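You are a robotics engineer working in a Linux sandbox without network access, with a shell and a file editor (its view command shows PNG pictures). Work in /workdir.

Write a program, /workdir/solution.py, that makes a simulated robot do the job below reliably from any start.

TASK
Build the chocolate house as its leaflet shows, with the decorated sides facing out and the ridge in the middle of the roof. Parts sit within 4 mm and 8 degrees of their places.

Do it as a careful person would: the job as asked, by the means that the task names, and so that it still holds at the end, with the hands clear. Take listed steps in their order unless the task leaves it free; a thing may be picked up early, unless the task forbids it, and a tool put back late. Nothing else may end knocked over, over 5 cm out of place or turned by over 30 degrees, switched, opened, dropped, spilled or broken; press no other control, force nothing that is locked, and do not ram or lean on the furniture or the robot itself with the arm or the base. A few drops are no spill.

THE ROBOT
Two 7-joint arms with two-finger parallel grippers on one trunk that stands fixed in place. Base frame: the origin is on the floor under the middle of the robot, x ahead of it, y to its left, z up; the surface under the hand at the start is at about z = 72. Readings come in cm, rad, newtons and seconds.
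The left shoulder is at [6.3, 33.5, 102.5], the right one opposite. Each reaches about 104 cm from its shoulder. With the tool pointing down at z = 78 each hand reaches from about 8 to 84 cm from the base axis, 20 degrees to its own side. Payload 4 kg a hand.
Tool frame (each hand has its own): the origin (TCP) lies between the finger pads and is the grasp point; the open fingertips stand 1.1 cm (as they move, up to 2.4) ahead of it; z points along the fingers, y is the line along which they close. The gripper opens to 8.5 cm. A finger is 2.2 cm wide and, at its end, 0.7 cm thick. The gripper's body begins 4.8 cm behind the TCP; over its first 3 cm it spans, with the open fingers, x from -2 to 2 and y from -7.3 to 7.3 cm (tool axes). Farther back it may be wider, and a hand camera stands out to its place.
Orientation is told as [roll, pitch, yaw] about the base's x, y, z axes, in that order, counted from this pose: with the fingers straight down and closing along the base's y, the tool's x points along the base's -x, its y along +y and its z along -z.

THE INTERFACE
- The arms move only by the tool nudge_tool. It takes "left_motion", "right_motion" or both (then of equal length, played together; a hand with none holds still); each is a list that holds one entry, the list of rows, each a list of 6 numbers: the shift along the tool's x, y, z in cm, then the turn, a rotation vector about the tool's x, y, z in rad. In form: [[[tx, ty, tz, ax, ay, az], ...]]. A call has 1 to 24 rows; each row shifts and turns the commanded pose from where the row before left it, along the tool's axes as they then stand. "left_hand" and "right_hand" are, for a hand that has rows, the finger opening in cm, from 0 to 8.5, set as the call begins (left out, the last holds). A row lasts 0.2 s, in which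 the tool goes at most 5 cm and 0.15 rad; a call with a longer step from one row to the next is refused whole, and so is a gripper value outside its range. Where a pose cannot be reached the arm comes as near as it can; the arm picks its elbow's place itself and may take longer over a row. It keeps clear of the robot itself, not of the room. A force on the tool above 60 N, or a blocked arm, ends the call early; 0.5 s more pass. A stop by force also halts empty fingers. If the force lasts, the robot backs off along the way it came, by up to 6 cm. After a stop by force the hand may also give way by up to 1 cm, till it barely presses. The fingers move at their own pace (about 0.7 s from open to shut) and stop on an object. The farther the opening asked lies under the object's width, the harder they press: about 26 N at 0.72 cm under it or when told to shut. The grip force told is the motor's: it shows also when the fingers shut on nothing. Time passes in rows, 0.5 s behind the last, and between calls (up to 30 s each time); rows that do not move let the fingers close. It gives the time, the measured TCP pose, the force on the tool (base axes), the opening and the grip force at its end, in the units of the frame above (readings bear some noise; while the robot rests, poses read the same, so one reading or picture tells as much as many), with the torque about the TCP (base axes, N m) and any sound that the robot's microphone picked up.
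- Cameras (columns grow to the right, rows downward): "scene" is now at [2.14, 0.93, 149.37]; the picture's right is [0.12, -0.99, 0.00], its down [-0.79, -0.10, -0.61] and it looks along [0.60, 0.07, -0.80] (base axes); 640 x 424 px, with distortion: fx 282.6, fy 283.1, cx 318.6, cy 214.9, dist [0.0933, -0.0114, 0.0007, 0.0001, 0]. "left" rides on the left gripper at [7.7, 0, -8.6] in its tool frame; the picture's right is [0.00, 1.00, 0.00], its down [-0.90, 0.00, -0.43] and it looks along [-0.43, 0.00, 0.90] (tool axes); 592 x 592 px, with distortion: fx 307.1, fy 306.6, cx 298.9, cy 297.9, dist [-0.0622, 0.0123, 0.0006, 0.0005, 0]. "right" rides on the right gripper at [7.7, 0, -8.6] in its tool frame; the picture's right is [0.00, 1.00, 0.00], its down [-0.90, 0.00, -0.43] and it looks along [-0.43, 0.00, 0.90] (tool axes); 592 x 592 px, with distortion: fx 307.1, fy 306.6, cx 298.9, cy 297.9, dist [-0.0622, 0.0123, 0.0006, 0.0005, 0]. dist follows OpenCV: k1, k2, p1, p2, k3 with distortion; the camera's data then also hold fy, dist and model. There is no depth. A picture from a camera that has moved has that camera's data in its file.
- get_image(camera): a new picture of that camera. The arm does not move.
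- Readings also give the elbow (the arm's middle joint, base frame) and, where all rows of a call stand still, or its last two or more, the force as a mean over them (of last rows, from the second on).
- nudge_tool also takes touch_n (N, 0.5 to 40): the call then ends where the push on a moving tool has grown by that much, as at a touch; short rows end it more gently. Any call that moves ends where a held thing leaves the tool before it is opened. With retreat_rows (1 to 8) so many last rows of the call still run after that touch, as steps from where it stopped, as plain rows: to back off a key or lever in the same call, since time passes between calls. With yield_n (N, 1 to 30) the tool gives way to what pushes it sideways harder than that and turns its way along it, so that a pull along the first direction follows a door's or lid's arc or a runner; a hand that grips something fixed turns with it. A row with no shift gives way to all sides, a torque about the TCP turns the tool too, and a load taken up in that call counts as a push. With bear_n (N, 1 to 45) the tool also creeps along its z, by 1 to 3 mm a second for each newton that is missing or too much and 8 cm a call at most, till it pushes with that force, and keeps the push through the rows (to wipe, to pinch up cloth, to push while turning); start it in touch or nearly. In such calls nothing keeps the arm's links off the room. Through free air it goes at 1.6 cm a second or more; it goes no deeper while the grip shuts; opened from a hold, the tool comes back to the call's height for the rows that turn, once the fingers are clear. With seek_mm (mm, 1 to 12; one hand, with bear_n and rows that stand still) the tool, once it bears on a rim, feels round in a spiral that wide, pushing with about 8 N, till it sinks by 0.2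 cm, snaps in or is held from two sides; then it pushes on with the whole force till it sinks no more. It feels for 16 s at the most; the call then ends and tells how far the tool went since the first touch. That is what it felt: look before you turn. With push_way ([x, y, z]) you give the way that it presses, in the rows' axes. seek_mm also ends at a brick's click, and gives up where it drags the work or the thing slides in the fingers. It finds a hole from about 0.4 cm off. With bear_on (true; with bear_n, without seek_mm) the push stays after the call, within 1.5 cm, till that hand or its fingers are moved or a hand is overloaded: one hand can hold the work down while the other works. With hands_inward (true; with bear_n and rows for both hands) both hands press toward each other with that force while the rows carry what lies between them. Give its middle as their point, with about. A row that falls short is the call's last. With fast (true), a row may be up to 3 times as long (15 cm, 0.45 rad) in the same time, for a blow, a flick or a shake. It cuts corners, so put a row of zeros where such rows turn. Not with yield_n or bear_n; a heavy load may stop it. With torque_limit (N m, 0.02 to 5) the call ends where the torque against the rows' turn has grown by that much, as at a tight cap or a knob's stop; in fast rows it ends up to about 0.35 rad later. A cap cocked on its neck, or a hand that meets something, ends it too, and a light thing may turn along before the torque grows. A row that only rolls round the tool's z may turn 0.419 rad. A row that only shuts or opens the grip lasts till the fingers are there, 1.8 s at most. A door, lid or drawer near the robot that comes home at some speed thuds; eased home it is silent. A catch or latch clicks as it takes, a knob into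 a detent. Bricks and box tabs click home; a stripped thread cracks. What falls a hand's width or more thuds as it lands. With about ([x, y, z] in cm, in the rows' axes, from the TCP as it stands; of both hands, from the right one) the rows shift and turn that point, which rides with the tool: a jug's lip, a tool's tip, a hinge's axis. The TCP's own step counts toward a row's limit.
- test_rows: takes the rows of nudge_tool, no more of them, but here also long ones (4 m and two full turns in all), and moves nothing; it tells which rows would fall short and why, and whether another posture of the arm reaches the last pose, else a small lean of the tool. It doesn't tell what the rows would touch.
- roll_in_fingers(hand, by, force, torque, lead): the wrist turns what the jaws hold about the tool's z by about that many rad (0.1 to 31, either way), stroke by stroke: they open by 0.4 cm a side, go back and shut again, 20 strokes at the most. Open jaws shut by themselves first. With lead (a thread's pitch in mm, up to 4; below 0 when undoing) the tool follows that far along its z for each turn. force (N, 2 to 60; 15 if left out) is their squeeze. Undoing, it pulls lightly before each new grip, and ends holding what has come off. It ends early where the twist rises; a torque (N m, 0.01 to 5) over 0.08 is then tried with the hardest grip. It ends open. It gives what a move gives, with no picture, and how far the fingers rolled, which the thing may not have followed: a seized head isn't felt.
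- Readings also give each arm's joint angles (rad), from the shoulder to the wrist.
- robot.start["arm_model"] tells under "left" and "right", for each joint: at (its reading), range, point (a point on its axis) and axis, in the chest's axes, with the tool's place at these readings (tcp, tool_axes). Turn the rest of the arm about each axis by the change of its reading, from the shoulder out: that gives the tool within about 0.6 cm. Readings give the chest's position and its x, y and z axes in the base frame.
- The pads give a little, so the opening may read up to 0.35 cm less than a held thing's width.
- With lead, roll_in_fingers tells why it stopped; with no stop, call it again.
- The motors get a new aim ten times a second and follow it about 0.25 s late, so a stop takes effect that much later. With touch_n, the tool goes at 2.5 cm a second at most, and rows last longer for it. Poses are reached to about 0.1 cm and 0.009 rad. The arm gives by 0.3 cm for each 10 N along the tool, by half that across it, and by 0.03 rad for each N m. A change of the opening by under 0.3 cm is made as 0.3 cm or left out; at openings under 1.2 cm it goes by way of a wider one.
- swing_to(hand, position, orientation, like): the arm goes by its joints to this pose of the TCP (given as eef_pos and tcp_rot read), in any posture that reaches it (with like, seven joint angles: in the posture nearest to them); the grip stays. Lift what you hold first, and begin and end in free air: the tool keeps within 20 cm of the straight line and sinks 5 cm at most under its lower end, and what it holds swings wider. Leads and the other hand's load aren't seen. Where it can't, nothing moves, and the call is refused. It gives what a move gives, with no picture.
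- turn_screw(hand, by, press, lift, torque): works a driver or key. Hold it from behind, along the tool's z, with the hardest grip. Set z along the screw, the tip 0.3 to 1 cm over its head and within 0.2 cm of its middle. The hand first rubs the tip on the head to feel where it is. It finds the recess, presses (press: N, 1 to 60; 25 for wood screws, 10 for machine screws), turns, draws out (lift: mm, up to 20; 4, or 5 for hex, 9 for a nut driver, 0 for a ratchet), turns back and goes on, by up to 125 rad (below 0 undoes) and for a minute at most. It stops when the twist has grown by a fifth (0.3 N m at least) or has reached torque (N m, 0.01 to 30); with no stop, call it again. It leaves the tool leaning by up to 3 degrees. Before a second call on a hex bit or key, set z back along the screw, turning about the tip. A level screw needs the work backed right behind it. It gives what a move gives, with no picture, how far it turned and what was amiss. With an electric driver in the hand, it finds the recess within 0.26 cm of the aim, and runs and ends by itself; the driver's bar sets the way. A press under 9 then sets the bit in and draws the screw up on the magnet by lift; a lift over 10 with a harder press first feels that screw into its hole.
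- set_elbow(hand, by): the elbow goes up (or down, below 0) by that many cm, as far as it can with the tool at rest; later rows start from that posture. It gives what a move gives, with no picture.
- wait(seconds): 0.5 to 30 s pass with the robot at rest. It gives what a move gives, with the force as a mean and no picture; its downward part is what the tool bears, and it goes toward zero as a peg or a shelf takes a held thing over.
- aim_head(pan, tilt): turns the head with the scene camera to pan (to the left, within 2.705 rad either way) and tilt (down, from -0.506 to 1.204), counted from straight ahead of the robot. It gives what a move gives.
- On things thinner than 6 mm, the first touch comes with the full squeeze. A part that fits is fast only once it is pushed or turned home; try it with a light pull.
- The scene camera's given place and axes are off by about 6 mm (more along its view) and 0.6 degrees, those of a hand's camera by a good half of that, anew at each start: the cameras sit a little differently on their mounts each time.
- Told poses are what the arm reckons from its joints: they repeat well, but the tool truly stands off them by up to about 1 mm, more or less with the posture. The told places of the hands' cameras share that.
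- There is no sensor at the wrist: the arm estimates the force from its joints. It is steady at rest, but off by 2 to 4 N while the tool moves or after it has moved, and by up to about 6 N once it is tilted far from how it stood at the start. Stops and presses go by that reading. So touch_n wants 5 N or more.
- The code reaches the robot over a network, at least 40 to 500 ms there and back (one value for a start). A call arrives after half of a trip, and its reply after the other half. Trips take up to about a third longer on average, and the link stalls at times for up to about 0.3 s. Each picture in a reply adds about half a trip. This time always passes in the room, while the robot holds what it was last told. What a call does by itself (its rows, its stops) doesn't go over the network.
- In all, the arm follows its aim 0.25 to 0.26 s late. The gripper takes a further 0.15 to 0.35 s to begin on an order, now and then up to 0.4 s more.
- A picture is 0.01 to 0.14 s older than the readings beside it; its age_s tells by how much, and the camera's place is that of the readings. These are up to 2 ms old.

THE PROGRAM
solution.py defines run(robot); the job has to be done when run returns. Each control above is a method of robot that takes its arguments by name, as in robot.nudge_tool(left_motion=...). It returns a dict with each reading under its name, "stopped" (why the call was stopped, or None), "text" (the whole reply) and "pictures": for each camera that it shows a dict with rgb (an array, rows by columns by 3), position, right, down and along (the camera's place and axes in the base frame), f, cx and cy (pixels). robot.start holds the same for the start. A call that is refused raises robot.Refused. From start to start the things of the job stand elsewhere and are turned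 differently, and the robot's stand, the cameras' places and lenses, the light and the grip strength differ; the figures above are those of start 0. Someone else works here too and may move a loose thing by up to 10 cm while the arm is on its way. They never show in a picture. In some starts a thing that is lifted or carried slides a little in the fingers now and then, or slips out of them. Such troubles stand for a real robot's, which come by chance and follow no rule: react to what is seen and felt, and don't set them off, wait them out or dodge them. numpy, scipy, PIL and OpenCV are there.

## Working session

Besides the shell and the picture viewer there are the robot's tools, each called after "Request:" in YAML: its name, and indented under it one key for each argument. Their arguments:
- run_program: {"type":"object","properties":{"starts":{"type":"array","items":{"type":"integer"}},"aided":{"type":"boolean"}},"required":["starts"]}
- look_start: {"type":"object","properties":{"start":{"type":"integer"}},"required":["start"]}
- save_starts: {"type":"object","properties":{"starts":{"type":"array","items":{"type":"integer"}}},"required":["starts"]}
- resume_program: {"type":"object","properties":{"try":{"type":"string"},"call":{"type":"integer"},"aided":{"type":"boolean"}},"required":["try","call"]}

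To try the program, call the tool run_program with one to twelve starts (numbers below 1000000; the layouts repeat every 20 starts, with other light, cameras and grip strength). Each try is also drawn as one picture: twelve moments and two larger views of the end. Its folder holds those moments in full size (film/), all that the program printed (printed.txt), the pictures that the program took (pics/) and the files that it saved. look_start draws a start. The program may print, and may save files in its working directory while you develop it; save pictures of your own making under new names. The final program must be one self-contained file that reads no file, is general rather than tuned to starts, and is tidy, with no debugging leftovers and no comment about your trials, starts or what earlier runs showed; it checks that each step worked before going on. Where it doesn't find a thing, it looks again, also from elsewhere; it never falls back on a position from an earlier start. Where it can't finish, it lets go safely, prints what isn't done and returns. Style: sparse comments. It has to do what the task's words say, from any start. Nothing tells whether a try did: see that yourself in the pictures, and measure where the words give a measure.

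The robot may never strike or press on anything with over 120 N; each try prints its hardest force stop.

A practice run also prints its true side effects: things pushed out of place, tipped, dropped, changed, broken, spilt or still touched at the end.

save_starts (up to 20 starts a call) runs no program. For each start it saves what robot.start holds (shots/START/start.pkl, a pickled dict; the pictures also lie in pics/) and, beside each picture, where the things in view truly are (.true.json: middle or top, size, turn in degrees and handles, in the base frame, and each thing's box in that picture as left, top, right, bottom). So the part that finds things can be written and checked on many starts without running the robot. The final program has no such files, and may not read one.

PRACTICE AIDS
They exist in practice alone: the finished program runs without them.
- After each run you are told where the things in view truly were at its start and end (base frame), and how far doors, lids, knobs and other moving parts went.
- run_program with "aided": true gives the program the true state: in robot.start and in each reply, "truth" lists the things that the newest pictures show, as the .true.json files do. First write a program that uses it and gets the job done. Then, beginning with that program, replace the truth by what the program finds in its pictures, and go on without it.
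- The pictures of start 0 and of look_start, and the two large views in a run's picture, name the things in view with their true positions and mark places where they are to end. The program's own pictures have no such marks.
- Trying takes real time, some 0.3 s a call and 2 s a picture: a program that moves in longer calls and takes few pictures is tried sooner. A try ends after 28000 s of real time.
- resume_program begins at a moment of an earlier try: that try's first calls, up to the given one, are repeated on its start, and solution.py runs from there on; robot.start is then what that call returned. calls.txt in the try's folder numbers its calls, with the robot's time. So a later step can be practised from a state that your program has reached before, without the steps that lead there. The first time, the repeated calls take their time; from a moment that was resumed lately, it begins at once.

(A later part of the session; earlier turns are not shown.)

```bash
cd /workdir && cat src/c_arm.py src/d_plan.py
```

```text
# ---------------------------------------------------------------- arms

def limb(a, b, radius):
    ball = unit(np.array([v for v in product((-1, 0, 1), repeat=3) if np.abs(v).sum() in (1, 3)], float)) * radius
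    return Shape([(ROBOT, np.vstack([a + ball, b + ball]))], 2.0)


class Arm:
    EASY = np.array([0, 0.5, 0, 1.5, 0, 1.0, 0])
    PARKED = np.array([-0.45, 0.1, 0, 1.75, 0, 1.29, 0])

    def __init__(self, robot, side):
        self.robot, self.side, self.other = robot, side, None
        start, model = robot.start, robot.start["arm_model"][side]
        chest = frame(np.array(start["chest axes"]).T, start["chest position"])
        self.zero, self.limits = np.array(model["at"]), np.array(model["range"])
        self.points, self.axes = apply(chest, model["point"]), unit(np.array(model["axis"]) @ chest[:3, :3].T)
        self.screws = np.zeros((7, 4, 4))
        self.screws[:, :3, :3] = np.cross(np.eye(3), self.axes[:, None])
        self.screws[:, :3, 3] = np.cross(self.points, self.axes)
        self.tool = chest @ frame(Rot.from_matrix(np.array(model["tool_axes"]).T).as_matrix(), model["tcp"])
        self.links = [Thing("limb", np.eye(4), shape=limb(self.points[k], self.points[k + 2], 6.8), berth=1.0)
                      for k in (1, 3)]
        self.outward, self.parked = np.sign(self.points[1, 1]), self.forward(self.PARKED[None])[0][0]
        self.hand = Thing("hand", np.eye(4), berth=2.0)
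        self.mount = Thing("mount", np.eye(4))
        self.held = self.grip = None
        self.calibrated = False
        self.read(start)
        self.lens = Picture(start["pictures"][side])
        self.camera = inv(self.pose) @ self.lens.told

    @property
    def pose(self):
        return self.hand.local

    def read(self, reply):
        turned, position, self.width, joints = (reply[f"{self.side}_{key}"] for key in (
            "tcp_rot", "eef_pos", "width", "joint angles"))
        self.hand.local = frame(Rot.from_euler("xyz", turned).as_matrix() @ DOWN, position)
        self.hand.shape = gripper(round(float(np.clip(self.width, 0, 8.5)), 1))
        self.joints = np.array(joints)
        for link, M in zip(self.links, self.forward(self.joints[None])[1][0, [2, 4]]):
            link.local = M

    def forward(self, q):
        """The tool's pose at each set of joint angles, and how the links have moved."""
        angle = (q - self.zero)[..., None, None]
        M = np.eye(4) + np.sin(angle) * self.screws + (1 - np.cos(angle)) * (self.screws @ self.screws)
        for j in range(1, 7):
            M[:, j] = M[:, j - 1] @ M[:, j]
        return M[:, 6] @ self.tool, M

    def solve(self, poses, like=None):
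        """Joint angles for each pose, and how far they are from their limits (below 0: out of reach)."""
        poses = np.reshape(poses, (-1, 4, 4))
        q = np.zeros((len(poses), 7)) + (self.EASY if like is None else like)
        low, high = self.limits.T
        free = np.array([0] * 6 + [10.0 if like is None else 0])
        for k in range(40 if like is None else 20):
            T, M = self.forward(q)
            error = np.c_[(poses - T)[:, :3, 3] / 30,
                          Rot.from_matrix(poses[:, :3, :3] @ T[:, :3, :3].transpose(0, 2, 1)).as_rotvec()]
            moving = M @ self.screws @ undone(M)
            Jt = np.concatenate([(moving @ T[:, None, :, 3:])[..., :3, 0] / 30, moving[..., [2, 0, 1], [1, 2, 0]]], 2)
            J = Jt.transpose(0, 2, 1)
            ease = (np.array([0.1, 0.05, 0.5, 0.05, 0.1, 0.1, 0.02]) * (self.EASY - q)
                    + np.maximum(0, low + 0.5 - q) - np.maximum(0, q - high + 0.5)) * (like is None and 3 < k < 32)
            step = ease + (Jt @ np.linalg.solve(J @ Jt + 2e-3 * np.eye(6), error[..., None] - J @ ease[..., None]))[..., 0]
            if like is not None and abs(error).max() < 1e-4:
                break
            q = np.clip(q + step * np.minimum(1, 0.5 / (abs(step).max(1, keepdims=True) + 1e-9)), low - free, high + free)
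            q[:, 6] = (q[:, 6] + np.pi) % (2 * np.pi) - np.pi
        margin = np.minimum(q - low - (0, 0, 0, 0.2, 0, 0, 0), high - q)
        return q, np.where(norm(error, axis=1) < 0.004, margin.min(1), -1.0)

    def bodies(self, poses, q, opening=None, load=None):
        """The arm's shapes with their poses; load is a carried shape with its pose in the tool's frame."""
        poses, M = np.reshape(poses, (-1, 4, 4)), self.forward(np.reshape(q, (-1, 7)))[1]
        bodies = [(self.hand.shape if opening is None else gripper(opening), poses)]
        if load:
            bodies.append((load[0], poses @ load[1]))
        return bodies + [(self.links[0].shape, M[:, 2]), (self.links[1].shape, M[:, 4])]

    @property
    def load(self):
        return self.held and (self.held.shape, inv(self.pose) @ self.held.pose)

    def call(self, control, **arguments):
        """Returns whether the motion ran to its end."""
        reply = getattr(self.robot, control)(**arguments)
        for arm in (self, self.other):
            arm.read(reply)
        for arm in (self, self.other):
            if arm.held and arm.width < 0.25:
                part = arm.let_go()
                part.lost = True
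                raise Trouble(f"the {part.name} slipped out of the fingers")
        return not reply["stopped"]

    def move(self, poses, step=4.0, opening=None, **options):
        """Leads the tool through the poses in rows of at most step cm; returns whether it got there."""
        rows, at = [], self.pose
        for T in np.reshape(poses, (-1, 4, 4)):
            v = untwist(inv(at) @ T)
            count = int(max(norm(v[:3]) / step, norm(v[3:]) / min(0.14, 0.06 * step))) + 1
            rows += [np.r_[Rot.from_rotvec(-v[3:] * k / count).apply(v[:3]), v[3:]] / count for k in range(count)]
            at = T
        if opening is not None:
            options[f"{self.side}_hand"] = opening
        return all(self.call("nudge_tool", **{f"{self.side}_motion": [np.array(rows[k:k + 24]).tolist()]}, **options)
                   for k in range(0, len(rows), 24))

    def swing(self, T, q):
        try:
            return self.call("swing_to", hand=self.side, position=T[:3, 3].tolist(), like=q.tolist(),
                             orientation=Rot.from_matrix(T[:3, :3] @ DOWN).as_euler("xyz").tolist())
        except self.robot.Refused:
            return False

    def set_fingers(self, opening):
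        self.call("nudge_tool", **{f"{self.side}_motion": [[[0.0] * 6] * 4], f"{self.side}_hand": opening})

    def let_go(self):
        part, self.held = self.held, None
        part.set_down(part.pose)
        return part

    def picture(self):
        return Picture(self.robot.get_image(camera=self.side)["pictures"][self.side], self.mount)

# ---------------------------------------------------------------- planning

class Grip:
    """The tool's pose on a part, the width it closes to, and the shift that frees the fingers."""

    def __init__(self, tip, ahead, closing, width, away):
        self.pose = frame(np.array([np.cross(closing, ahead), closing, ahead]).T, tip - fingertip(width) * ahead)
        self.width, self.opening = width, round(min(8.5, width + 1.4), 1)
        self.away = shift(*(away @ self.pose[:3, :3]))
        self.cost = 0.0


# For each part: the axis along which the fingers close, the width there, the middle of what they press on, and a cost.
# A tree's rim has twenty sides; it spins in the fingers unless they lie on its flats.
PINCHES = {
    "wall": [(Y, 0.6, (0, 0, 2.0), 0), (Z, 5.7, (0, 0, 2.05), 0)],
    "gable": [(Y, 0.6, (0, 0, 4.0), 0), (X, 6.0, (0, 0, -0.4), 0)],
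    "door": [(X, 2.8, (0, 0, 2.1), 0), (Y, 0.6, (0, 0, 2.0), 1.5)],
    "roof slab": [(Y, 0.6, (0, 0, 2.0), 0), (Z, 6.9, (0, 0, 2.65), 0)],
    "ridge": [(X, 2.2, (0, 0, 4.0), 0), (Y, 2.2, (0, 0, 4.0), 0)],
    "tree": [(turn("z", yaw)[:3, 0], 3.55, (0, 0, 1.2), 0) for yaw in (9, 99)],
    "fence": [(X, 6.2, (0, 0, 1.3), 0), (Y, 0.6, (0, 0, 1.0), 1.5)],
}


def pad_contact(shape, grip):
    """The area with which the weaker pad lies on the part."""
    tip = fingertip(grip.width)
    pad = np.array(list(product(np.arange(-1, 1.05, 0.1), [0], tip - np.arange(0.1, 3.3, 0.1))))
    areas = []
    for side in (-1, 1):
        P = apply(grip.pose, pad + side * (grip.width / 2 - 0.15) * Y)
        inside = np.maximum.reduceat(P @ shape.planes[:, :3].T + shape.planes[:, 3], shape.starts, axis=1).min(1) < 0
        areas.append(0.01 * inside.sum() * (inside[pad[:, 2] > tip - 1.6].any()))
    return min(areas)


@lru_cache(maxsize=None)
def grips(name):
    shape, found = SHAPES[name], []
    for closing, width, middle, cost in PINCHES[name]:
        zero = -Z if closing is not Z else Y
        for degrees in (*range(-180, 180, 15), -8, 8):
            ahead = Rot.from_rotvec(np.radians(degrees) * closing).apply(zero).round(9)
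            across = np.cross(closing, ahead)
            if width < 1:
                outline = middle - ahead * (20 - shape.cast(middle - 20 * ahead, ahead[None])[0][0])
                away = 4.0 * Z + abs(ahead[0]) * Z if abs(degrees) <= 45 else -4.5 * ahead
                tips = [outline + (1.4 if cost else 3.0) * ahead] * (abs(degrees) <= 105)
            else:
                away = 3.5 * Z if ahead[2] < -0.95 else -3.5 * ahead
                tips = [middle + a * ahead + b * across for a in (1.3, 0.9, 0.5, 0.2) for b in (0, -0.7, 0.7)]
                if name in TAB_LENGTH and abs(ahead[1]) > 0.4:
                    # For a plate that lies flat: the fingertips' leading corner stops just short of its far face.
                    corner = middle + np.sign(ahead[1]) * (0.22 * Y - 1.1 * np.sign(across[1]) * across)
                    tips += [corner + b * np.cross(closing, Y) for b in (0, -0.4, 0.4, -0.9, 0.9)]
            for tip in tips:
                pair = [Grip(tip, ahead, side * closing, width, away) for side in (-1, 1)]
                area = pad_contact(shape, pair[0])
                if area > 0.17 and gap(gripper(round(width + 0.3, 1)), pair[0].pose, shape, np.eye(4), 0.2) > 0.1:
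                    for grip in pair:
                        grip.cost = cost + 0.8 / area + 0.3 * abs((tip - middle) @ across) * (width > 1)
                    found += pair
    return found


class Seat:
    """A pose on a board in which a part is to be let go, and the pose it then comes to rest in.
    Place is the place in the house that it fills, if any."""

    def __init__(self, board, local, rest, place=None, slotted=True, lead=(0, 0, 0), cost=0.0):
        self.board, self.local, self.rest, self.place = board, local, rest, place
        self.slotted, self.lead, self.cost = slotted, np.array(lead), cost

    @property
    def pose(self):
        return self.board.pose @ self.local

    @property
    def hover(self):
        return raised(self.pose, 1.25 if self.slotted else 0.9)

    @property
    def entry(self):
        return shift(*(self.board.pose[:3, :3] @ self.lead)) @ raised(self.hover, 0.3)


def seats(base, place, leans=(0,)):
    name, T = PLACES[place]
    if name == "roof slab":
        return [Seat(base, T @ propped(a), T, place, False, cost=a / 40) for a in (0, 10, 21, 27, 33)]
    lead = 0.6 * unit((T[:3, 3] - HOUSE_Y * Y) * (1, 1, 0))
    return [Seat(base, S @ turn("x", lean), S, place, name != "ridge", lead, abs(lean) / 2)
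            for S in (T @ turn("z", a) for a in SYMMETRY.get(name, [0])) for lean in (leans if name in TAB_LENGTH else [0])]


def spare_seats(part, things):
    """The free slots of the holders that take the part, to grip it anew there."""
    found = []
    for holder in things:
        for name, x, y in STOCK.get(holder.name, []):
            fits = name == part.name or TAB_LENGTH.get(part.name, 99) < TAB_LENGTH.get(name, 0)
            if fits and not any(t.parent is holder and near(t.local, spot(x, y), 2, 360) for t in things):
                found += [Seat(holder, spot(x, y, a), spot(x, y, a), cost=4.0) for a in SYMMETRY.get(part.name, (0, 180))]
    return found


def effort(arm, poses):
    """Joint angles for the tool's poses, and how awkward each is."""
    lean = np.degrees(np.arccos(np.clip(-poses[:, 2, 2], -1, 1)))
    q, margin = np.zeros((len(poses), 7)), np.zeros(len(poses))
    if (lean < 100).any():
        q[lean < 100], margin[lean < 100] = arm.solve(poses[lean < 100])
    cost = (lean / 50) ** 2 + 12 * np.maximum(0, 0.45 - margin) ** 2 + 3 * np.maximum(0, q[:, 0] - 0.6) ** 2
    return q, np.where(margin > 0.05, cost, np.inf)


def squeeze_cost(arm, T, beyond, grip, q, obstacles):
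    """What it costs to work at T: the open fingers come or go there, and the tool also passes the poses beyond."""
    way = np.array([T, *between(T, T @ grip.away, 3), *beyond])
    room = clearance([(gripper(grip.width), T), (gripper(grip.opening), way)], obstacles, 0.7)
    if room < 0.05:
        return np.inf
    joints, margin = arm.solve(way[[0, 3, -1]], q)
    if margin.min() < 0.03 or clearance(arm.bodies(T, joints[0])[-2:], obstacles, 0.7) < 0.5:
        return np.inf
    return 4 * (0.7 - room) ** 2


def cheapest(bounds, extra):
    """The index and total of the least bounds[index] + extra(index), asking for as few extras as it can."""
    best, least = None, np.inf
    for flat in np.argsort(bounds, axis=None):
        index = np.unravel_index(flat, bounds.shape)
        if bounds[index] >= least - 0.1:
            break
        total = bounds[index] + extra(*index)
        if total < least:
            best, least = index, total
    return best, least


def meetings(arm, obstacles):
    """Poses in free air, with joint angles and cost, in which the arm can hold its part out to the other hand."""
    shape, in_hand = arm.load
    turns = Rot.random(500, random_state=0).as_matrix()
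    starts = np.array([frame(R, (x, 0, TABLE_Z + 19)) @ shift(*-shape.centre) for R in turns for x in (40, 48)])
    tools = starts @ inv(in_hand)
    inward = -tools[:, 1, 2] * arm.outward
    starts, tools = starts[inward > 0.3], tools[inward > 0.3]
    q, cost = effort(arm, tools)
    good = (k for k in np.argsort(cost)
            if cost[k] < 4 and clearance(arm.bodies(tools[k], q[k], load=arm.load), obstacles, 3) >= 3)
    return [(starts[k], q[k], cost[k]) for k in islice(good, 60)]


def covered(part, things):
    """Whether something rests on the part."""
    lifted = [raised(part.pose, height) for height in (0.4, 0.8, 1.2)]
    return any(gap(part.shape, lifted, t.shape, t.pose, 0.1) < min(0, gap(part.shape, part.pose, t.shape, t.pose, 0.1)) - 0.15
               for t in things if t.name in PINCHES)


class Plan:
    """A grip with which the arm gets a part from where it is, even the other hand, to one of the seats.
    Without seats, it is a grip to pick the part up."""

    def __init__(self, arm, part, choices, obstacles):
        self.arm, self.part, self.cost, self.watched = arm, part, np.inf, False
        held, giver = arm.held is part, arm.other if arm.other.held is part else None
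        others = [t for t in obstacles if t is not part]
        options = [arm.grip] if held else grips(part.name)
        if giver:
            hold = inv(part.pose) @ giver.pose
            options = [g for g in options
                       if gap(gripper(g.opening), [g.pose, g.pose @ g.away], giver.hand.shape, hold, 0.7) >= 0.6]
            starts = meetings(giver, others)
        elif not held and covered(part, others):
            return
        else:
            # A plate has play in its slot: leaning it there gives the arm some more reach.
            leans = (0, -4, 4, -7, 7) if part.name in ("gable", "roof slab") and part.root.name in STOCK else (0,)
            starts = [(part.pose @ turn("x", lean), lean, abs(lean) / 4) for lean in leans]
        if not options or not starts:
            return
        G = np.array([inv(part.pose) @ arm.pose] if held else [g.pose for g in options])
        _, kinds, alike = np.unique(G[:, :3, :3].round(3).reshape(-1, 9) + 0.0, True, True, axis=0)

        def efforts(poses):
            q, cost = effort(arm, (np.array(poses)[:, None] @ G[kinds]).reshape(-1, 4, 4))
            return q.reshape(len(poses), -1, 7)[:, alike.ravel()], cost.reshape(len(poses), -1)[:, alike.ravel()]

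        @lru_cache(maxsize=None)
        def picking(k, g):
            T, q = starts[k][0] @ G[g], pick_q[k, g]
            if giver:
                arms = ghosts(giver.bodies(starts[k][0] @ hold, starts[k][1]))
                return squeeze_cost(arm, T, [T @ shift(z=-8)], options[g], q, others + arms)
            return 0.0 if held else squeeze_cost(arm, T, [raised(T, 1.5)], options[g], q, others)

        @lru_cache(maxsize=None)
        def putting(s, g):
            if not choices:
                return 0.0
            return squeeze_cost(arm, choices[s].pose @ G[g], [choices[s].entry @ G[g]], options[g], put_q[s, g], others)

        pick_q, pick = (arm.joints[None, None], np.zeros((1, 1))) if held else efforts([start[0] for start in starts])
        put_q, put = efforts([seat.pose for seat in choices]) if choices else (pick_q[:1], np.zeros((1, len(G))))
        pick = pick + [g.cost for g in options] + [[start[2]] for start in starts]
        put = put + ([[seat.cost] for seat in choices] or 0) + abs(part.pose[1, 3] - arm.points[1, 1]) / 40

        def extra(k, s, g):
            return picking(k, g) + putting(s, g) if picking(k, g) < np.inf else np.inf

        best, self.cost = cheapest(pick[:, None] + put, extra)
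        if best:
            k, s, g = best
            self.grip, self.seat = options[g], choices[s] if choices else None
            self.pick_q, self.put_q = pick_q[k, g], put_q[s, g]
            self.lean, self.meeting = (0, (starts[k][0] @ hold, starts[k][1])) if giver else (starts[k][1], None)


def ghosts(bodies):
    return [Thing("ghost", poses[0], shape=shape) for shape, poses in bodies]


def exits(arm, T, q, obstacles, berth, opening=None, height=0.0):
    """Poses in free air that the tool gets to in a straight line from T, those nearest to the height first."""
    ahead = np.arctan2(*(arm.points[1] - T[:3, 3])[1::-1])
    sideways = [(0, 0)] + [(r * np.cos(ahead + a), r * np.sin(ahead + a))
                           for r, angles in ((3.5, (0, 1, -1, 2, -2, 3)), (8, (0, 1, -1)), (14, (0,))) for a in angles]
    steps = sorted(((*side, up) for side in sideways for up in (0, 2.5, 5, 8, 11, 15, 20)),
                   key=lambda s: 1.5 * norm(s[:2]) + abs(s[2] - height) + 9 * (s[2] < height))
    ends = np.array([shift(*step) @ T for step in steps])
    needed = min(0.4, clearance(arm.bodies(T, q, opening, arm.load), obstacles, 0.5) - 0.05)
    for end, joints, margin in zip(ends, *arm.solve(ends, q)):
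        if margin > 0 and clearance(arm.bodies(end, joints, opening, arm.load), obstacles, berth) >= berth:
            way = between(T, end, int(apart(T, end)[0]) + 1)
            if clearance(arm.bodies(way, [q, joints], opening, arm.load), obstacles, 0.5) >= needed:
                yield end, joints


def sweep(arm, start, q0, end, q1):
    """The tool's poses, and the joint angles, on the way by the joints from one posture to another."""
    count = int(max(apart(start, end)[0] / 1.9, apart(start, end)[1] / 3.8, abs(q1 - q0).max() / 0.065)) + 1
    share = np.arange(count + 1)[:, None] / count
    q = q0 + share * (q1 - q0)
    T = arm.forward(q)[0]
    a, b = untwist(inv(T[0]) @ start), untwist(inv(T[-1]) @ end)
    return np.array([t @ twist(a + s * (b - a)) for t, s in zip(T, share)]), q


def route(arm, goal, q, obstacles, opening=None):
    """A clear way through free air from near the tool to near the goal, and the posture at its end."""
    berth = 1.5 if arm.held else 2.5
    outs = list(islice(exits(arm, arm.pose, arm.joints, obstacles, berth), 0, 24, 3))
    ins = list(islice(exits(arm, goal, q, obstacles, berth, opening), 0, 24, 3))
    pairs = sorted(product(outs, ins), key=lambda p: apart(arm.pose, p[0][0])[0] + apart(goal, p[1][0])[0])
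    stops = np.array([shift(x, y * arm.outward, z) @ arm.pose for y in (15, 30, 0) for z in (0, 12) for x in (0, -12, 12)])
    detours = [[(T, joints)] for T, joints, margin in zip(stops, *arm.solve(stops, arm.joints)) if margin > 0.05]
    for via, count in [([], 64), ([(arm.parked, arm.PARKED)], 24)] + [(via, 3) for via in detours]:
        for out, into in pairs[:count]:
            stops = [out, *via, into]
            poses, joints = (np.concatenate(a) for a in zip(*[sweep(arm, *a, *b) for a, b in zip(stops, stops[1:])]))
            if clearance(arm.bodies(poses, joints, opening, arm.load), obstacles, berth) >= berth - 0.3:
                return np.array([*poses[:-1:2], poses[-1]]), into[1]
    return None


def viewpoints(arm, target, distances, elevations):
    """Poses of the tool from which its camera sees the target beside the fingers, the easiest first."""
    poses = np.array([shift(*target) @ turn("z", azimuth) @ turn("y", -90 - elevation) @ turn("z", roll)
                      @ shift(z=-distance) @ turn("x", -12) @ inv(arm.camera)
                      for azimuth, elevation, distance, roll in product(
                          range(0, 360, 20), elevations, distances, range(0, 360, 90))])
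    q, cost = effort(arm, poses)
    return [(poses[k], q[k], cost[k]) for k in np.argsort(cost) if cost[k] < np.inf]
```

```bash
cd /workdir && sed -n 340,370p src/a_geom.py && sed -n 1,75p src/b_vision.py
```

```text
    material = np.where(depth < 1e4, TABLE, UNKNOWN)
    index, normal = np.full(len(rays), -1), np.tile(Z, (len(rays), 1))
    for k, (shape, T) in enumerate(bodies):
        to = apply(T, shape.centre) - origin
        near = np.nonzero(to @ to - np.maximum(rays @ to, 0) ** 2 < shape.radius ** 2)[0]
        for i in np.array_split(near, len(near) // 4000 + 1) if len(near) else []:
            t, m, n = shape.cast(apply(inv(T), origin), rays[i] @ T[:3, :3])
            hit = t < depth[i]
            i = i[hit]
            depth[i], material[i], index[i], normal[i] = t[hit], m[hit], k, n[hit] @ T[:3, :3].T
    return index, depth, material, normal


def gap(a, poses, b, B, limit):
    """The least clearance, up to limit, between shape a at any of the poses and shape b at pose B."""
    T = inv(B) @ np.reshape(poses, (-1, 4, 4))
    centres = spread_over(T, a.centre[None])
    T = T[norm(centres - centres.clip(b.low, b.high), axis=1) < a.radius + limit]
    if not len(T):
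        return limit
    return min(b.distance(spread_over(T, a.skin), limit), a.distance(spread_over(undone(T), b.skin), limit))


def clearance(bodies, obstacles, limit):
    """The least clearance, up to limit, of the (shape, poses) bodies from the table and the obstacles."""
    for shape, poses in bodies:
        limit = min(limit, spread_over(np.reshape(poses, (-1, 4, 4)), shape.corners)[:, 2].min() - TABLE_Z)
        for thing in obstacles:
            if limit > 0:
                limit = gap(shape, poses, thing.shape, thing.pose, limit + thing.berth) - thing.berth
    return limit

# ---------------------------------------------------------------- seeing

# The colours of each material where it faces up and where it stands upright or lies in shadow.
LIT, SHADED = np.array([
    [(200, 155, 68), (135, 98, 28)], [(52, 29, 15), (38, 18, 2)], [(125, 78, 42), (70, 36, 2)],
    [(128, 80, 45), (68, 36, 2)], [(50, 26, 5), (35, 18, 2)], [(195, 160, 55), (125, 95, 15)],
    [(168, 137, 98), (105, 70, 16)], [(222, 214, 188), (105, 88, 55)], [(88, 113, 20), (62, 72, 8)],
    [(205, 115, 130), (110, 40, 35)], [(215, 185, 105), (125, 97, 40)], [(205, 202, 192), (150, 143, 125)],
    [(18, 16, 12), (22, 17, 8)], [(100, 100, 100), (100, 100, 100)]], float).swapaxes(0, 1)
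GAMMA = 1.3


def shaded(material, normal):
    return SHADED[material] + (LIT - SHADED)[material] * np.clip(normal[..., 2:], 0, 1)


class Picture:
    """A picture with its camera; mount and slack are the corrections of the camera's told pose."""

    def __init__(self, data, mount=None):
        self.rgb = np.asarray(data["rgb"], np.float32)
        self.focal = np.array([data["f"], data.get("fy", data["f"])])
        self.centre = np.array([data["cx"], data["cy"]])
        self.dist = np.array(data.get("dist", [0] * 5), float)
        axes = Rot.from_matrix(np.array([data["right"], data["down"], data["along"]]).T).as_matrix()
        self.told = frame(axes, data["position"])
        self.mount = mount or Thing("mount", np.eye(4))
        self.slack = Thing("slack", np.eye(4))

    @property
    def pose(self):
        return self.told @ self.mount.local @ self.slack.local

    def project(self, P):
        T = self.pose
        C = (P - T[:3, 3]) @ T[:3, :3]
        x, y = np.moveaxis(np.clip(C[..., :2] / np.maximum(C[..., 2:], 1e-3), -1.6, 1.6), -1, 0)
        k1, k2, p1, p2, k3 = self.dist
        r = x * x + y * y
        g = 1 + r * (k1 + r * (k2 + r * k3))
        return np.stack([x * g + 2 * p1 * x * y + p2 * (r + 2 * x * x),
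                         y * g + p1 * (r + 2 * y * y) + 2 * p2 * x * y], -1) * self.focal + self.centre

    def rays(self, pixels):
        xy = cv2.undistortPoints(((pixels - self.centre) / self.focal).reshape(-1, 1, 2), np.eye(3), self.dist)[:, 0]
        return unit(np.c_[xy, np.ones(len(xy))] @ self.pose[:3, :3].T)

    def shows(self, pixels, margin=3):
        return ((pixels > margin) & (pixels < np.array(self.rgb.shape[1::-1]) - 1 - margin)).all(-1)

    def sample(self, pixels):
        return cv2.remap(self.rgb, pixels.astype(np.float32), None, cv2.INTER_CUBIC, borderMode=cv2.BORDER_REPLICATE)


class Edges:
    """The points of the things' outlines that a picture should show, and how well each offset across them fits."""

    STEP = 0.25

    def __init__(self, picture, things, scene):
        self.picture, self.things = picture, things
        self.local = np.vstack([t.shape.points for t in things])
        self.which = np.repeat(np.arange(len(things)), [len(t.shape.points) for t in things])
        P = self.points()
        pixels = picture.project(P)
        along = picture.project(P + 0.01 * np.vstack([t.shape.tangents @ t.pose[:3, :3].T for t in things])) - pixels
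        eye = picture.pose[:3, 3]
        distance = norm(P - eye, axis=1)
        self.normal = unit(along)[:, ::-1] * (1, -1)
        keep = picture.shows(pixels, 5) & (norm(along, axis=1) * distance > 0.003 * picture.focal[0])
        keep[0] |= not keep.any()
        pixels, distance = pixels[keep], distance[keep]
        self.select(keep)
        probes = pixels + np.array([-1.0, 1.0, -5.0, 5.0])[:, None, None] * self.normal
```

```bash
cd /workdir && sed -n 1,300p src/e_build.py
```

```text
# ---------------------------------------------------------------- getting about

class Robot:
    """The two arms and the things that they know of."""

    def __init__(self, robot):
        self.robot = robot
        self.arms = left, right = Arm(robot, "left"), Arm(robot, "right")
        left.other, right.other = right, left
        self.things = []
        for name in ("base", "roof holder", "wall holder", "leaflet", "ridge"):
            thing = Thing(name, spot(55, 0, z=TABLE_Z), berth=1.5 * (name == "leaflet"))
            thing.lost = True
            self.things += [thing] + [Thing(part, spot(x, y), thing) for part, x, y in STOCK.get(name, [])]
        self.base = self.things[0]

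    def room(self):
        return [t for t in self.things if not t.lost and not t.root.lost]

    def scene(self):
        return self.room() + [t for arm in self.arms for t in (arm.hand, *arm.links)]

    def obstacles(self, arm, with_other=True):
        return [t for t in self.room() if t is not arm.held] + [arm.other.hand, *arm.other.links] * with_other

    def travel(self, arm, goal, q, opening=None):
        way = route(arm, goal, q, self.obstacles(arm), opening)
        for mover in (arm.other, arm, arm.other):
            if way is None and self.park(mover):
                way = route(arm, goal, q, self.obstacles(arm), opening)
        if way is None:
            raise Trouble(f"there is no clear way for the {arm.side} arm")
        poses, joints = way
        if not near(arm.pose, poses[0], 0.5, 2) and not arm.move(poses[0], step=2.0):
            raise Trouble(f"the {arm.side} arm met something")
        if not arm.move(poses[1:], opening=opening):
            raise Trouble(f"the {arm.side} arm met something")
        if not near(arm.pose, poses[-1], 0.8, 3) or (not arm.held and abs(arm.joints - joints).max() > 0.6):
            arm.swing(poses[-1], joints)
        if not near(arm.pose, poses[-1], 0.8, 3):
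            raise Trouble(f"the {arm.side} arm fell short")
        if not near(poses[-1], goal, 0.1, 1):
            self.creep(arm, goal)

    def approach(self, arm, T, q, opening=None, height=0.0):
        """Travels to free air near the pose."""
        others = self.obstacles(arm, arm.other.held is not None)
        for goal, joints in exits(arm, T, arm.solve(T, q)[0][0], others, 2.5, opening, height):
            return self.travel(arm, goal, joints, opening)
        raise Trouble(f"the {arm.side} hand cannot get to its work")

    def creep(self, arm, poses):
        start = arm.pose
        if not arm.move(poses, step=0.5, touch_n=9):
            arm.move(between(arm.pose, start, int(apart(arm.pose, start)[0] / 2) + 1)[0], step=0.5)
            raise Trouble(f"the {arm.side} hand touched something")

    def park(self, arm):
        """Takes the arm out to its side, with a part no farther than the table goes; returns whether it moved."""
        goal, q = arm.parked, arm.PARKED
        if arm.held:
            goal = frame(arm.pose[:3, :3], (self.base.middle[0] - 8, self.base.middle[1] + 18 * arm.outward, TABLE_Z + 22))
            q = arm.solve(goal, arm.joints)[0][0]
        way = None if near(arm.pose, goal, 3, 10) else route(arm, goal, q, self.obstacles(arm))
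        return way is not None and arm.move(way[0][0], step=2.0) and arm.move(way[0][1:])

    def clear_view(self):
        for arm in self.arms + self.arms[:1]:
            if not arm.held:
                self.park(arm)

    def watch(self, arm, ghost, merit, elevations, keep_off=(), aside=-99):
        """Brings the arm's camera to where it would see most of the ghost, weighing directions by their merit.
        Its wrist stays so far to its own side. Returns whether there was such a place."""
        target = apply(ghost.pose, ghost.shape.centre * (1, 1, 0.5))
        obstacles = self.obstacles(arm) + list(keep_off)
        scene = [t for t in self.obstacles(arm.other, False) if not near(t.pose, ghost.pose, 0.1, 1)] + [*keep_off[:1], ghost]

        def worth(T, q, cost):
            way = apply(T, arm.camera[:3, 3]) - target
            return merit(unit(way)) / norm(way) / (1 + 0.15 * cost + 0.05 * norm(q - arm.joints))

        def seen(T):
            camera = copy(arm.lens)
            camera.told = T @ arm.camera
            return 5 + len(Edges(camera, [ghost], scene + [Thing("hand", T, shape=gripper(8.5))]).pixels)

        def free(T, q, _):
            bodies = arm.bodies(T, q, 8.5)
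            return ((apply(T, -20 * Z) - target)[1] * arm.outward > aside
                    and clearance(bodies, [], 10) >= 10 and clearance(bodies, obstacles, 4) >= 4)

        views = sorted(viewpoints(arm, target, (27, 34, 41), elevations), key=lambda view: -worth(*view))
        views = [(arm.pose, arm.joints, -1)] * (arm.width > 8) + views
        best = [(seen(T) * worth(T, q, cost), T, q) for T, q, cost in islice((v for v in views if free(*v)), 60)]
        for _, T, q in sorted(best, key=lambda b: -b[0])[:6]:
            if T is not arm.pose and route(arm, T, q, self.obstacles(arm), 8.5):
                self.travel(arm, T, q, 8.5)
            if near(arm.pose, T, 1, 4):
                return True
        return False


# ---------------------------------------------------------------- finding and measuring

def level(node):
    """Puts a board's model flat on the table."""
    T = node.local
    node.local = spot(T[0, 3], T[1, 3], np.degrees(np.arctan2(T[1, 0], T[0, 0])),
                      TABLE_Z - (node.shape.low[2] if node.shape else 0))


class Surveyor(Robot):
    """Keeps the models of the things where the things are."""

    def __init__(self, robot):
        super().__init__(robot)
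        self.head = Thing("mount", np.eye(4))
        self.seen = set()

    def overview(self, pan=0.05):
        self.robot.aim_head(pan=pan, tilt=0.92)
        return Picture(self.robot.get_image(camera="scene")["pictures"]["scene"], self.head)

    def locate(self, thing, pictures, reach):
        """Searches the pictures for a thing within reach of where it was, and puts its model at the likeliest pose.
        Returns the share of its edges that show there."""
        group = [t for t in self.things if t.rides_on(thing) and (t is thing or not t.lost)]
        scene = [t for t in self.scene() if t not in group]
        boards = [t for t in scene if t.name in ("base", *STOCK)]
        part, was = thing.name in PINCHES, thing.pose
        dropped = part and thing in self.seen
        step = 1.2 if part else 2.5
        places = thing.middle[:2] + list(product(np.arange(-(reach // step), reach // step + 1) * step, repeat=2))
        places = np.c_[places, np.full(len(places), TABLE_Z)]
        for board in boards * dropped:
            places[(abs(apply(inv(board.pose), places)) < board.shape.high)[:, :2].all(1), 2] = board.pose[2, 3]
        moves = np.tile(np.eye(4), (len(places), 1, 1))
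        moves[:, :3, 3] = places
        groups = [moves @ turn("z", yaw) @ T for T in postures(thing.shape, dropped) for yaw in range(0, 360, 15)]
        sway = spread((0.6, 0.6, 0.5), (9, 9, 6)) if dropped else spread((step / 2, step / 2, 0), (0, 0, 6))
        views, bodies = [Colours(p, scene) for p in pictures], [(t.shape, inv(was) @ t.pose) for t in group]
        found = scan(views, bodies, groups + [was[None]] * dropped, sway)

        def judge(T):
            self.place(thing, T)
            free = {thing: spread(0.4, 5)} if dropped else {thing.root: spread((0.5, 0.5, 0), (0, 0, 2))}
            edges = share(fit(pictures, group, scene + group, free, list(free)))
            if dropped and len(pictures) > 1 and clearance([(thing.shape, raised(thing.pose, 0.5))], boards, 0.1) <= 0:
                edges /= 2
            score = rating(views, bodies, thing.pose) * edges ** 2
            return (score, edges, thing.pose) if score > 0 else (0, 0, was)

        best = max([(0, 0, was)] + [judge(T) for score, T in found[:6] if score > max(0, 0.6 * found[0][0])], key=first)
        if dropped and best[0]:
            middle = shift(*thing.shape.centre)
            best = max([best] + [judge(best[2] @ middle @ turn(axis, 180) @ inv(middle)) for axis in "xyz"], key=first)
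        self.place(thing, best[2])
        return best[1]

    def place(self, thing, pose):
        if thing.name in PINCHES:
            thing.set_down(pose)
        else:
            thing.local = pose

    def find(self, thing):
        """Looks for a lost thing with the head, then with a hand from one side after another.
        A part that has fallen must show in three pictures of a hand."""
        fallen = thing.name in PINCHES and thing in self.seen
        was = raised(thing.pose, fallen * min(0, TABLE_Z + 4 - thing.middle[2]))
        for pan, reach in ((0.05, 22 if thing in self.seen else 48), (-0.15, 48)):
            self.clear_view()
            self.place(thing, was)
            edges, pictures = self.locate(thing, [self.overview(pan)], reach), []
            for looks_left in range(5, -1, -1):
                if edges > 0.6 and len(pictures) >= 3 * fallen:
                    thing.lost = False
                    self.seen.update(t for t in self.things if t.rides_on(thing))
                    return self.settle(thing, pictures) if fallen else None
                if edges < 0.4:
                    self.place(thing, was)
                if looks_left:
                    pictures = pictures[-2:] + self.look_at(thing, pictures)
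                    edges = self.locate(thing, pictures, 5 if edges > 0.5 else 16) if pictures else 0
        self.place(thing, was)
        raise Stuck(f"the {thing.name} is not to be found")

    def look_at(self, thing, earlier):
        """A picture of the thing by the nearer free hand, from another side than the earlier ones."""
        def merit(direction):
            fresh = min([norm(direction - unit(p.pose[:3, 3] - thing.middle)) for p in earlier] + [0.8])
            return fresh ** 2 * (1.5 - (thing.name == "tree") * direction @ thing.pose[:3, 2])

        for arm in sorted(self.arms, key=lambda arm: abs(arm.points[1, 1] - thing.middle[1])):
            if not arm.held and self.watch(arm, Thing(thing.name, thing.pose), merit, (45, 60, 75)):
                return [arm.picture()]
        return []

    def settle(self, part, pictures):
        """Refines the pose of a fallen part, a tree's by the corners of its trunk, and rests it on what is under it."""
        start, best = part.pose, (-1, None)
        for spin in range(0, 90, 9) if part.name == "tree" else [0]:
            part.set_down(start @ turn("z", spin))
            hits = fit(pictures, [part], self.scene(), {part: spread(0.2, 3)})[part][0]
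            best = max(best, (hits, part.pose), key=first)
        others = [t for t in self.room() if t is not part]
        clear = [height for height in np.arange(-0.3, 0.35, 0.04)
                 if clearance([(part.shape, raised(best[1], height + 0.04))], others, 0.1) > 0.02]
        part.set_down(raised(best[1], clear[0] if clear and clear[0] > -0.3 else 0))

    def measure(self, pictures, board, reach):
        """Fits the board with all on it, as the first picture's arm reckons; raises Trouble if it has moved."""
        things = [t for t in self.room() if t.rides_on(board)]
        level(board)
        was = board.local
        free = {board: spread((reach, reach, 0.12), (0.25, 0.25, 4 * reach)),
                **{p.slack: spread(0.15, 0.25) for p in pictures[1:]}}
        edges = share(fit(pictures, things, self.scene(), free, [board] * (reach > 0.3)))
        if edges < 0.68 and board.shape:
            fitted, board.local = board.local, was
            again = self.locate(board, pictures, 13)
            if again < edges + 0.1:
                board.local = fitted
            edges = max(edges, again)
        if edges < 0.5:
            board.local, (board if board.shape else things[0]).lost = was, True
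            raise Trouble(f"the {things[0].name} is not where it was")
        if not near(board.local, was, 2.2, 8):
            raise Trouble(f"the {things[0].name} has moved")

    def review(self):
        """Checks with the head whether anything stands elsewhere now."""
        self.clear_view()
        picture = self.overview()
        for root in {t.root: None for t in self.room() if t.root.name != "hand"}:
            things, was = [t for t in self.room() if t.rides_on(root)], root.local
            found = fit([picture], things, self.scene(), {root: spread((0.7, 0.7, 0), (0, 0, 2))}, [root])
            if share(found) < 0.55:
                root.local = was
                (root if root.shape else things[0]).lost = sum(total for _, total in found.values()) > 40

    def calibrate(self, arm):
        """Finds how the hand's camera sits on its mount, from pictures of the base with the wrist rolled."""
        centre = self.base.pose[:3, 3]
        ahead = unit(unit((centre - arm.points[1]) * (1, 1, 0)) * 0.4 - Z)
        across = unit(np.cross(ahead, Z))
        T = frame(np.array([np.cross(across, ahead), across, ahead]).T, centre - 19 * ahead)
        T = min((T, T @ turn("z", 180)), key=lambda T: abs(arm.solve(T)[0][0, 6]))
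        pictures, seen_from = [], []
        for roll in (-75, 0, 75):
            goal = T @ turn("z", roll)
            self.travel(arm, goal, arm.solve(goal)[0][0], 8.5)
            pictures.append(arm.picture())
            if len(pictures) == 1:
                self.locate(self.base, pictures, 6)
            self.measure(pictures[-1:], self.base, 0.6)
            seen_from.append(inv(self.base.pose) @ pictures[-1].pose)
        spreads = np.r_[spread(0.4, 0.5), spread((2, 2, 0.06), (0.3, 0.3, 5))]
        level(self.base)

        def errors(x):
            mount, base = twist(x[:6] * spreads[:6]), self.base.pose @ twist(x[6:] * spreads[6:])
            return np.concatenate([x] + [untwist(inv(p.told @ mount) @ base @ S) / spread(0.04, 0.1)
                                         for p, S in zip(pictures, seen_from)])

        result = least_squares(errors, np.zeros(12))
        if abs(result.fun).max() > 7:
            raise Trouble(f"the pictures of the {arm.side} hand disagree")
        arm.mount.local = twist(result.x[:6] * spreads[:6])
        self.base.local = self.base.local @ twist(result.x[6:] * spreads[6:])
        arm.calibrated = True
        self.park(arm)

    def calibrate_head(self):
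        """Corrects the head camera's pose by the base, which the hands have measured, and the other things with it."""
        picture = self.overview()
        before = picture.pose
        if share(fit([picture], [self.base], self.scene(), {self.head: spread(0.6, 0.7)}, [self.head])) < 0.6:
            self.head.local = np.eye(4)
        correction = picture.pose @ inv(before)
        for root in {t.root for t in self.room()} - {self.base}:
            root.local = correction @ root.local
            level(root)

    def check_hold(self, arm, pictures):
        """Measures how the part lies in the fingers; returns whether it has slid."""
        pads = arm.held.parent
        was = pads.local
        close, *wide = (spread((by, 0.05, by), (0.05, degrees, 0.05)) for by, degrees in ((0.07, 0.8), (0.3, 2), (0.7, 7), (0.5, 25)))
        if refit(pictures, arm.held, pads, self.scene(), close, wide) < 0.35:
            pads.local = was
        return not near(was, pads.local, 0.3, 3)


# ---------------------------------------------------------------- building

def sits(part, rest):
    """Whether the part is as near to the pose as the task asks. A tree's spin doesn't show."""
```

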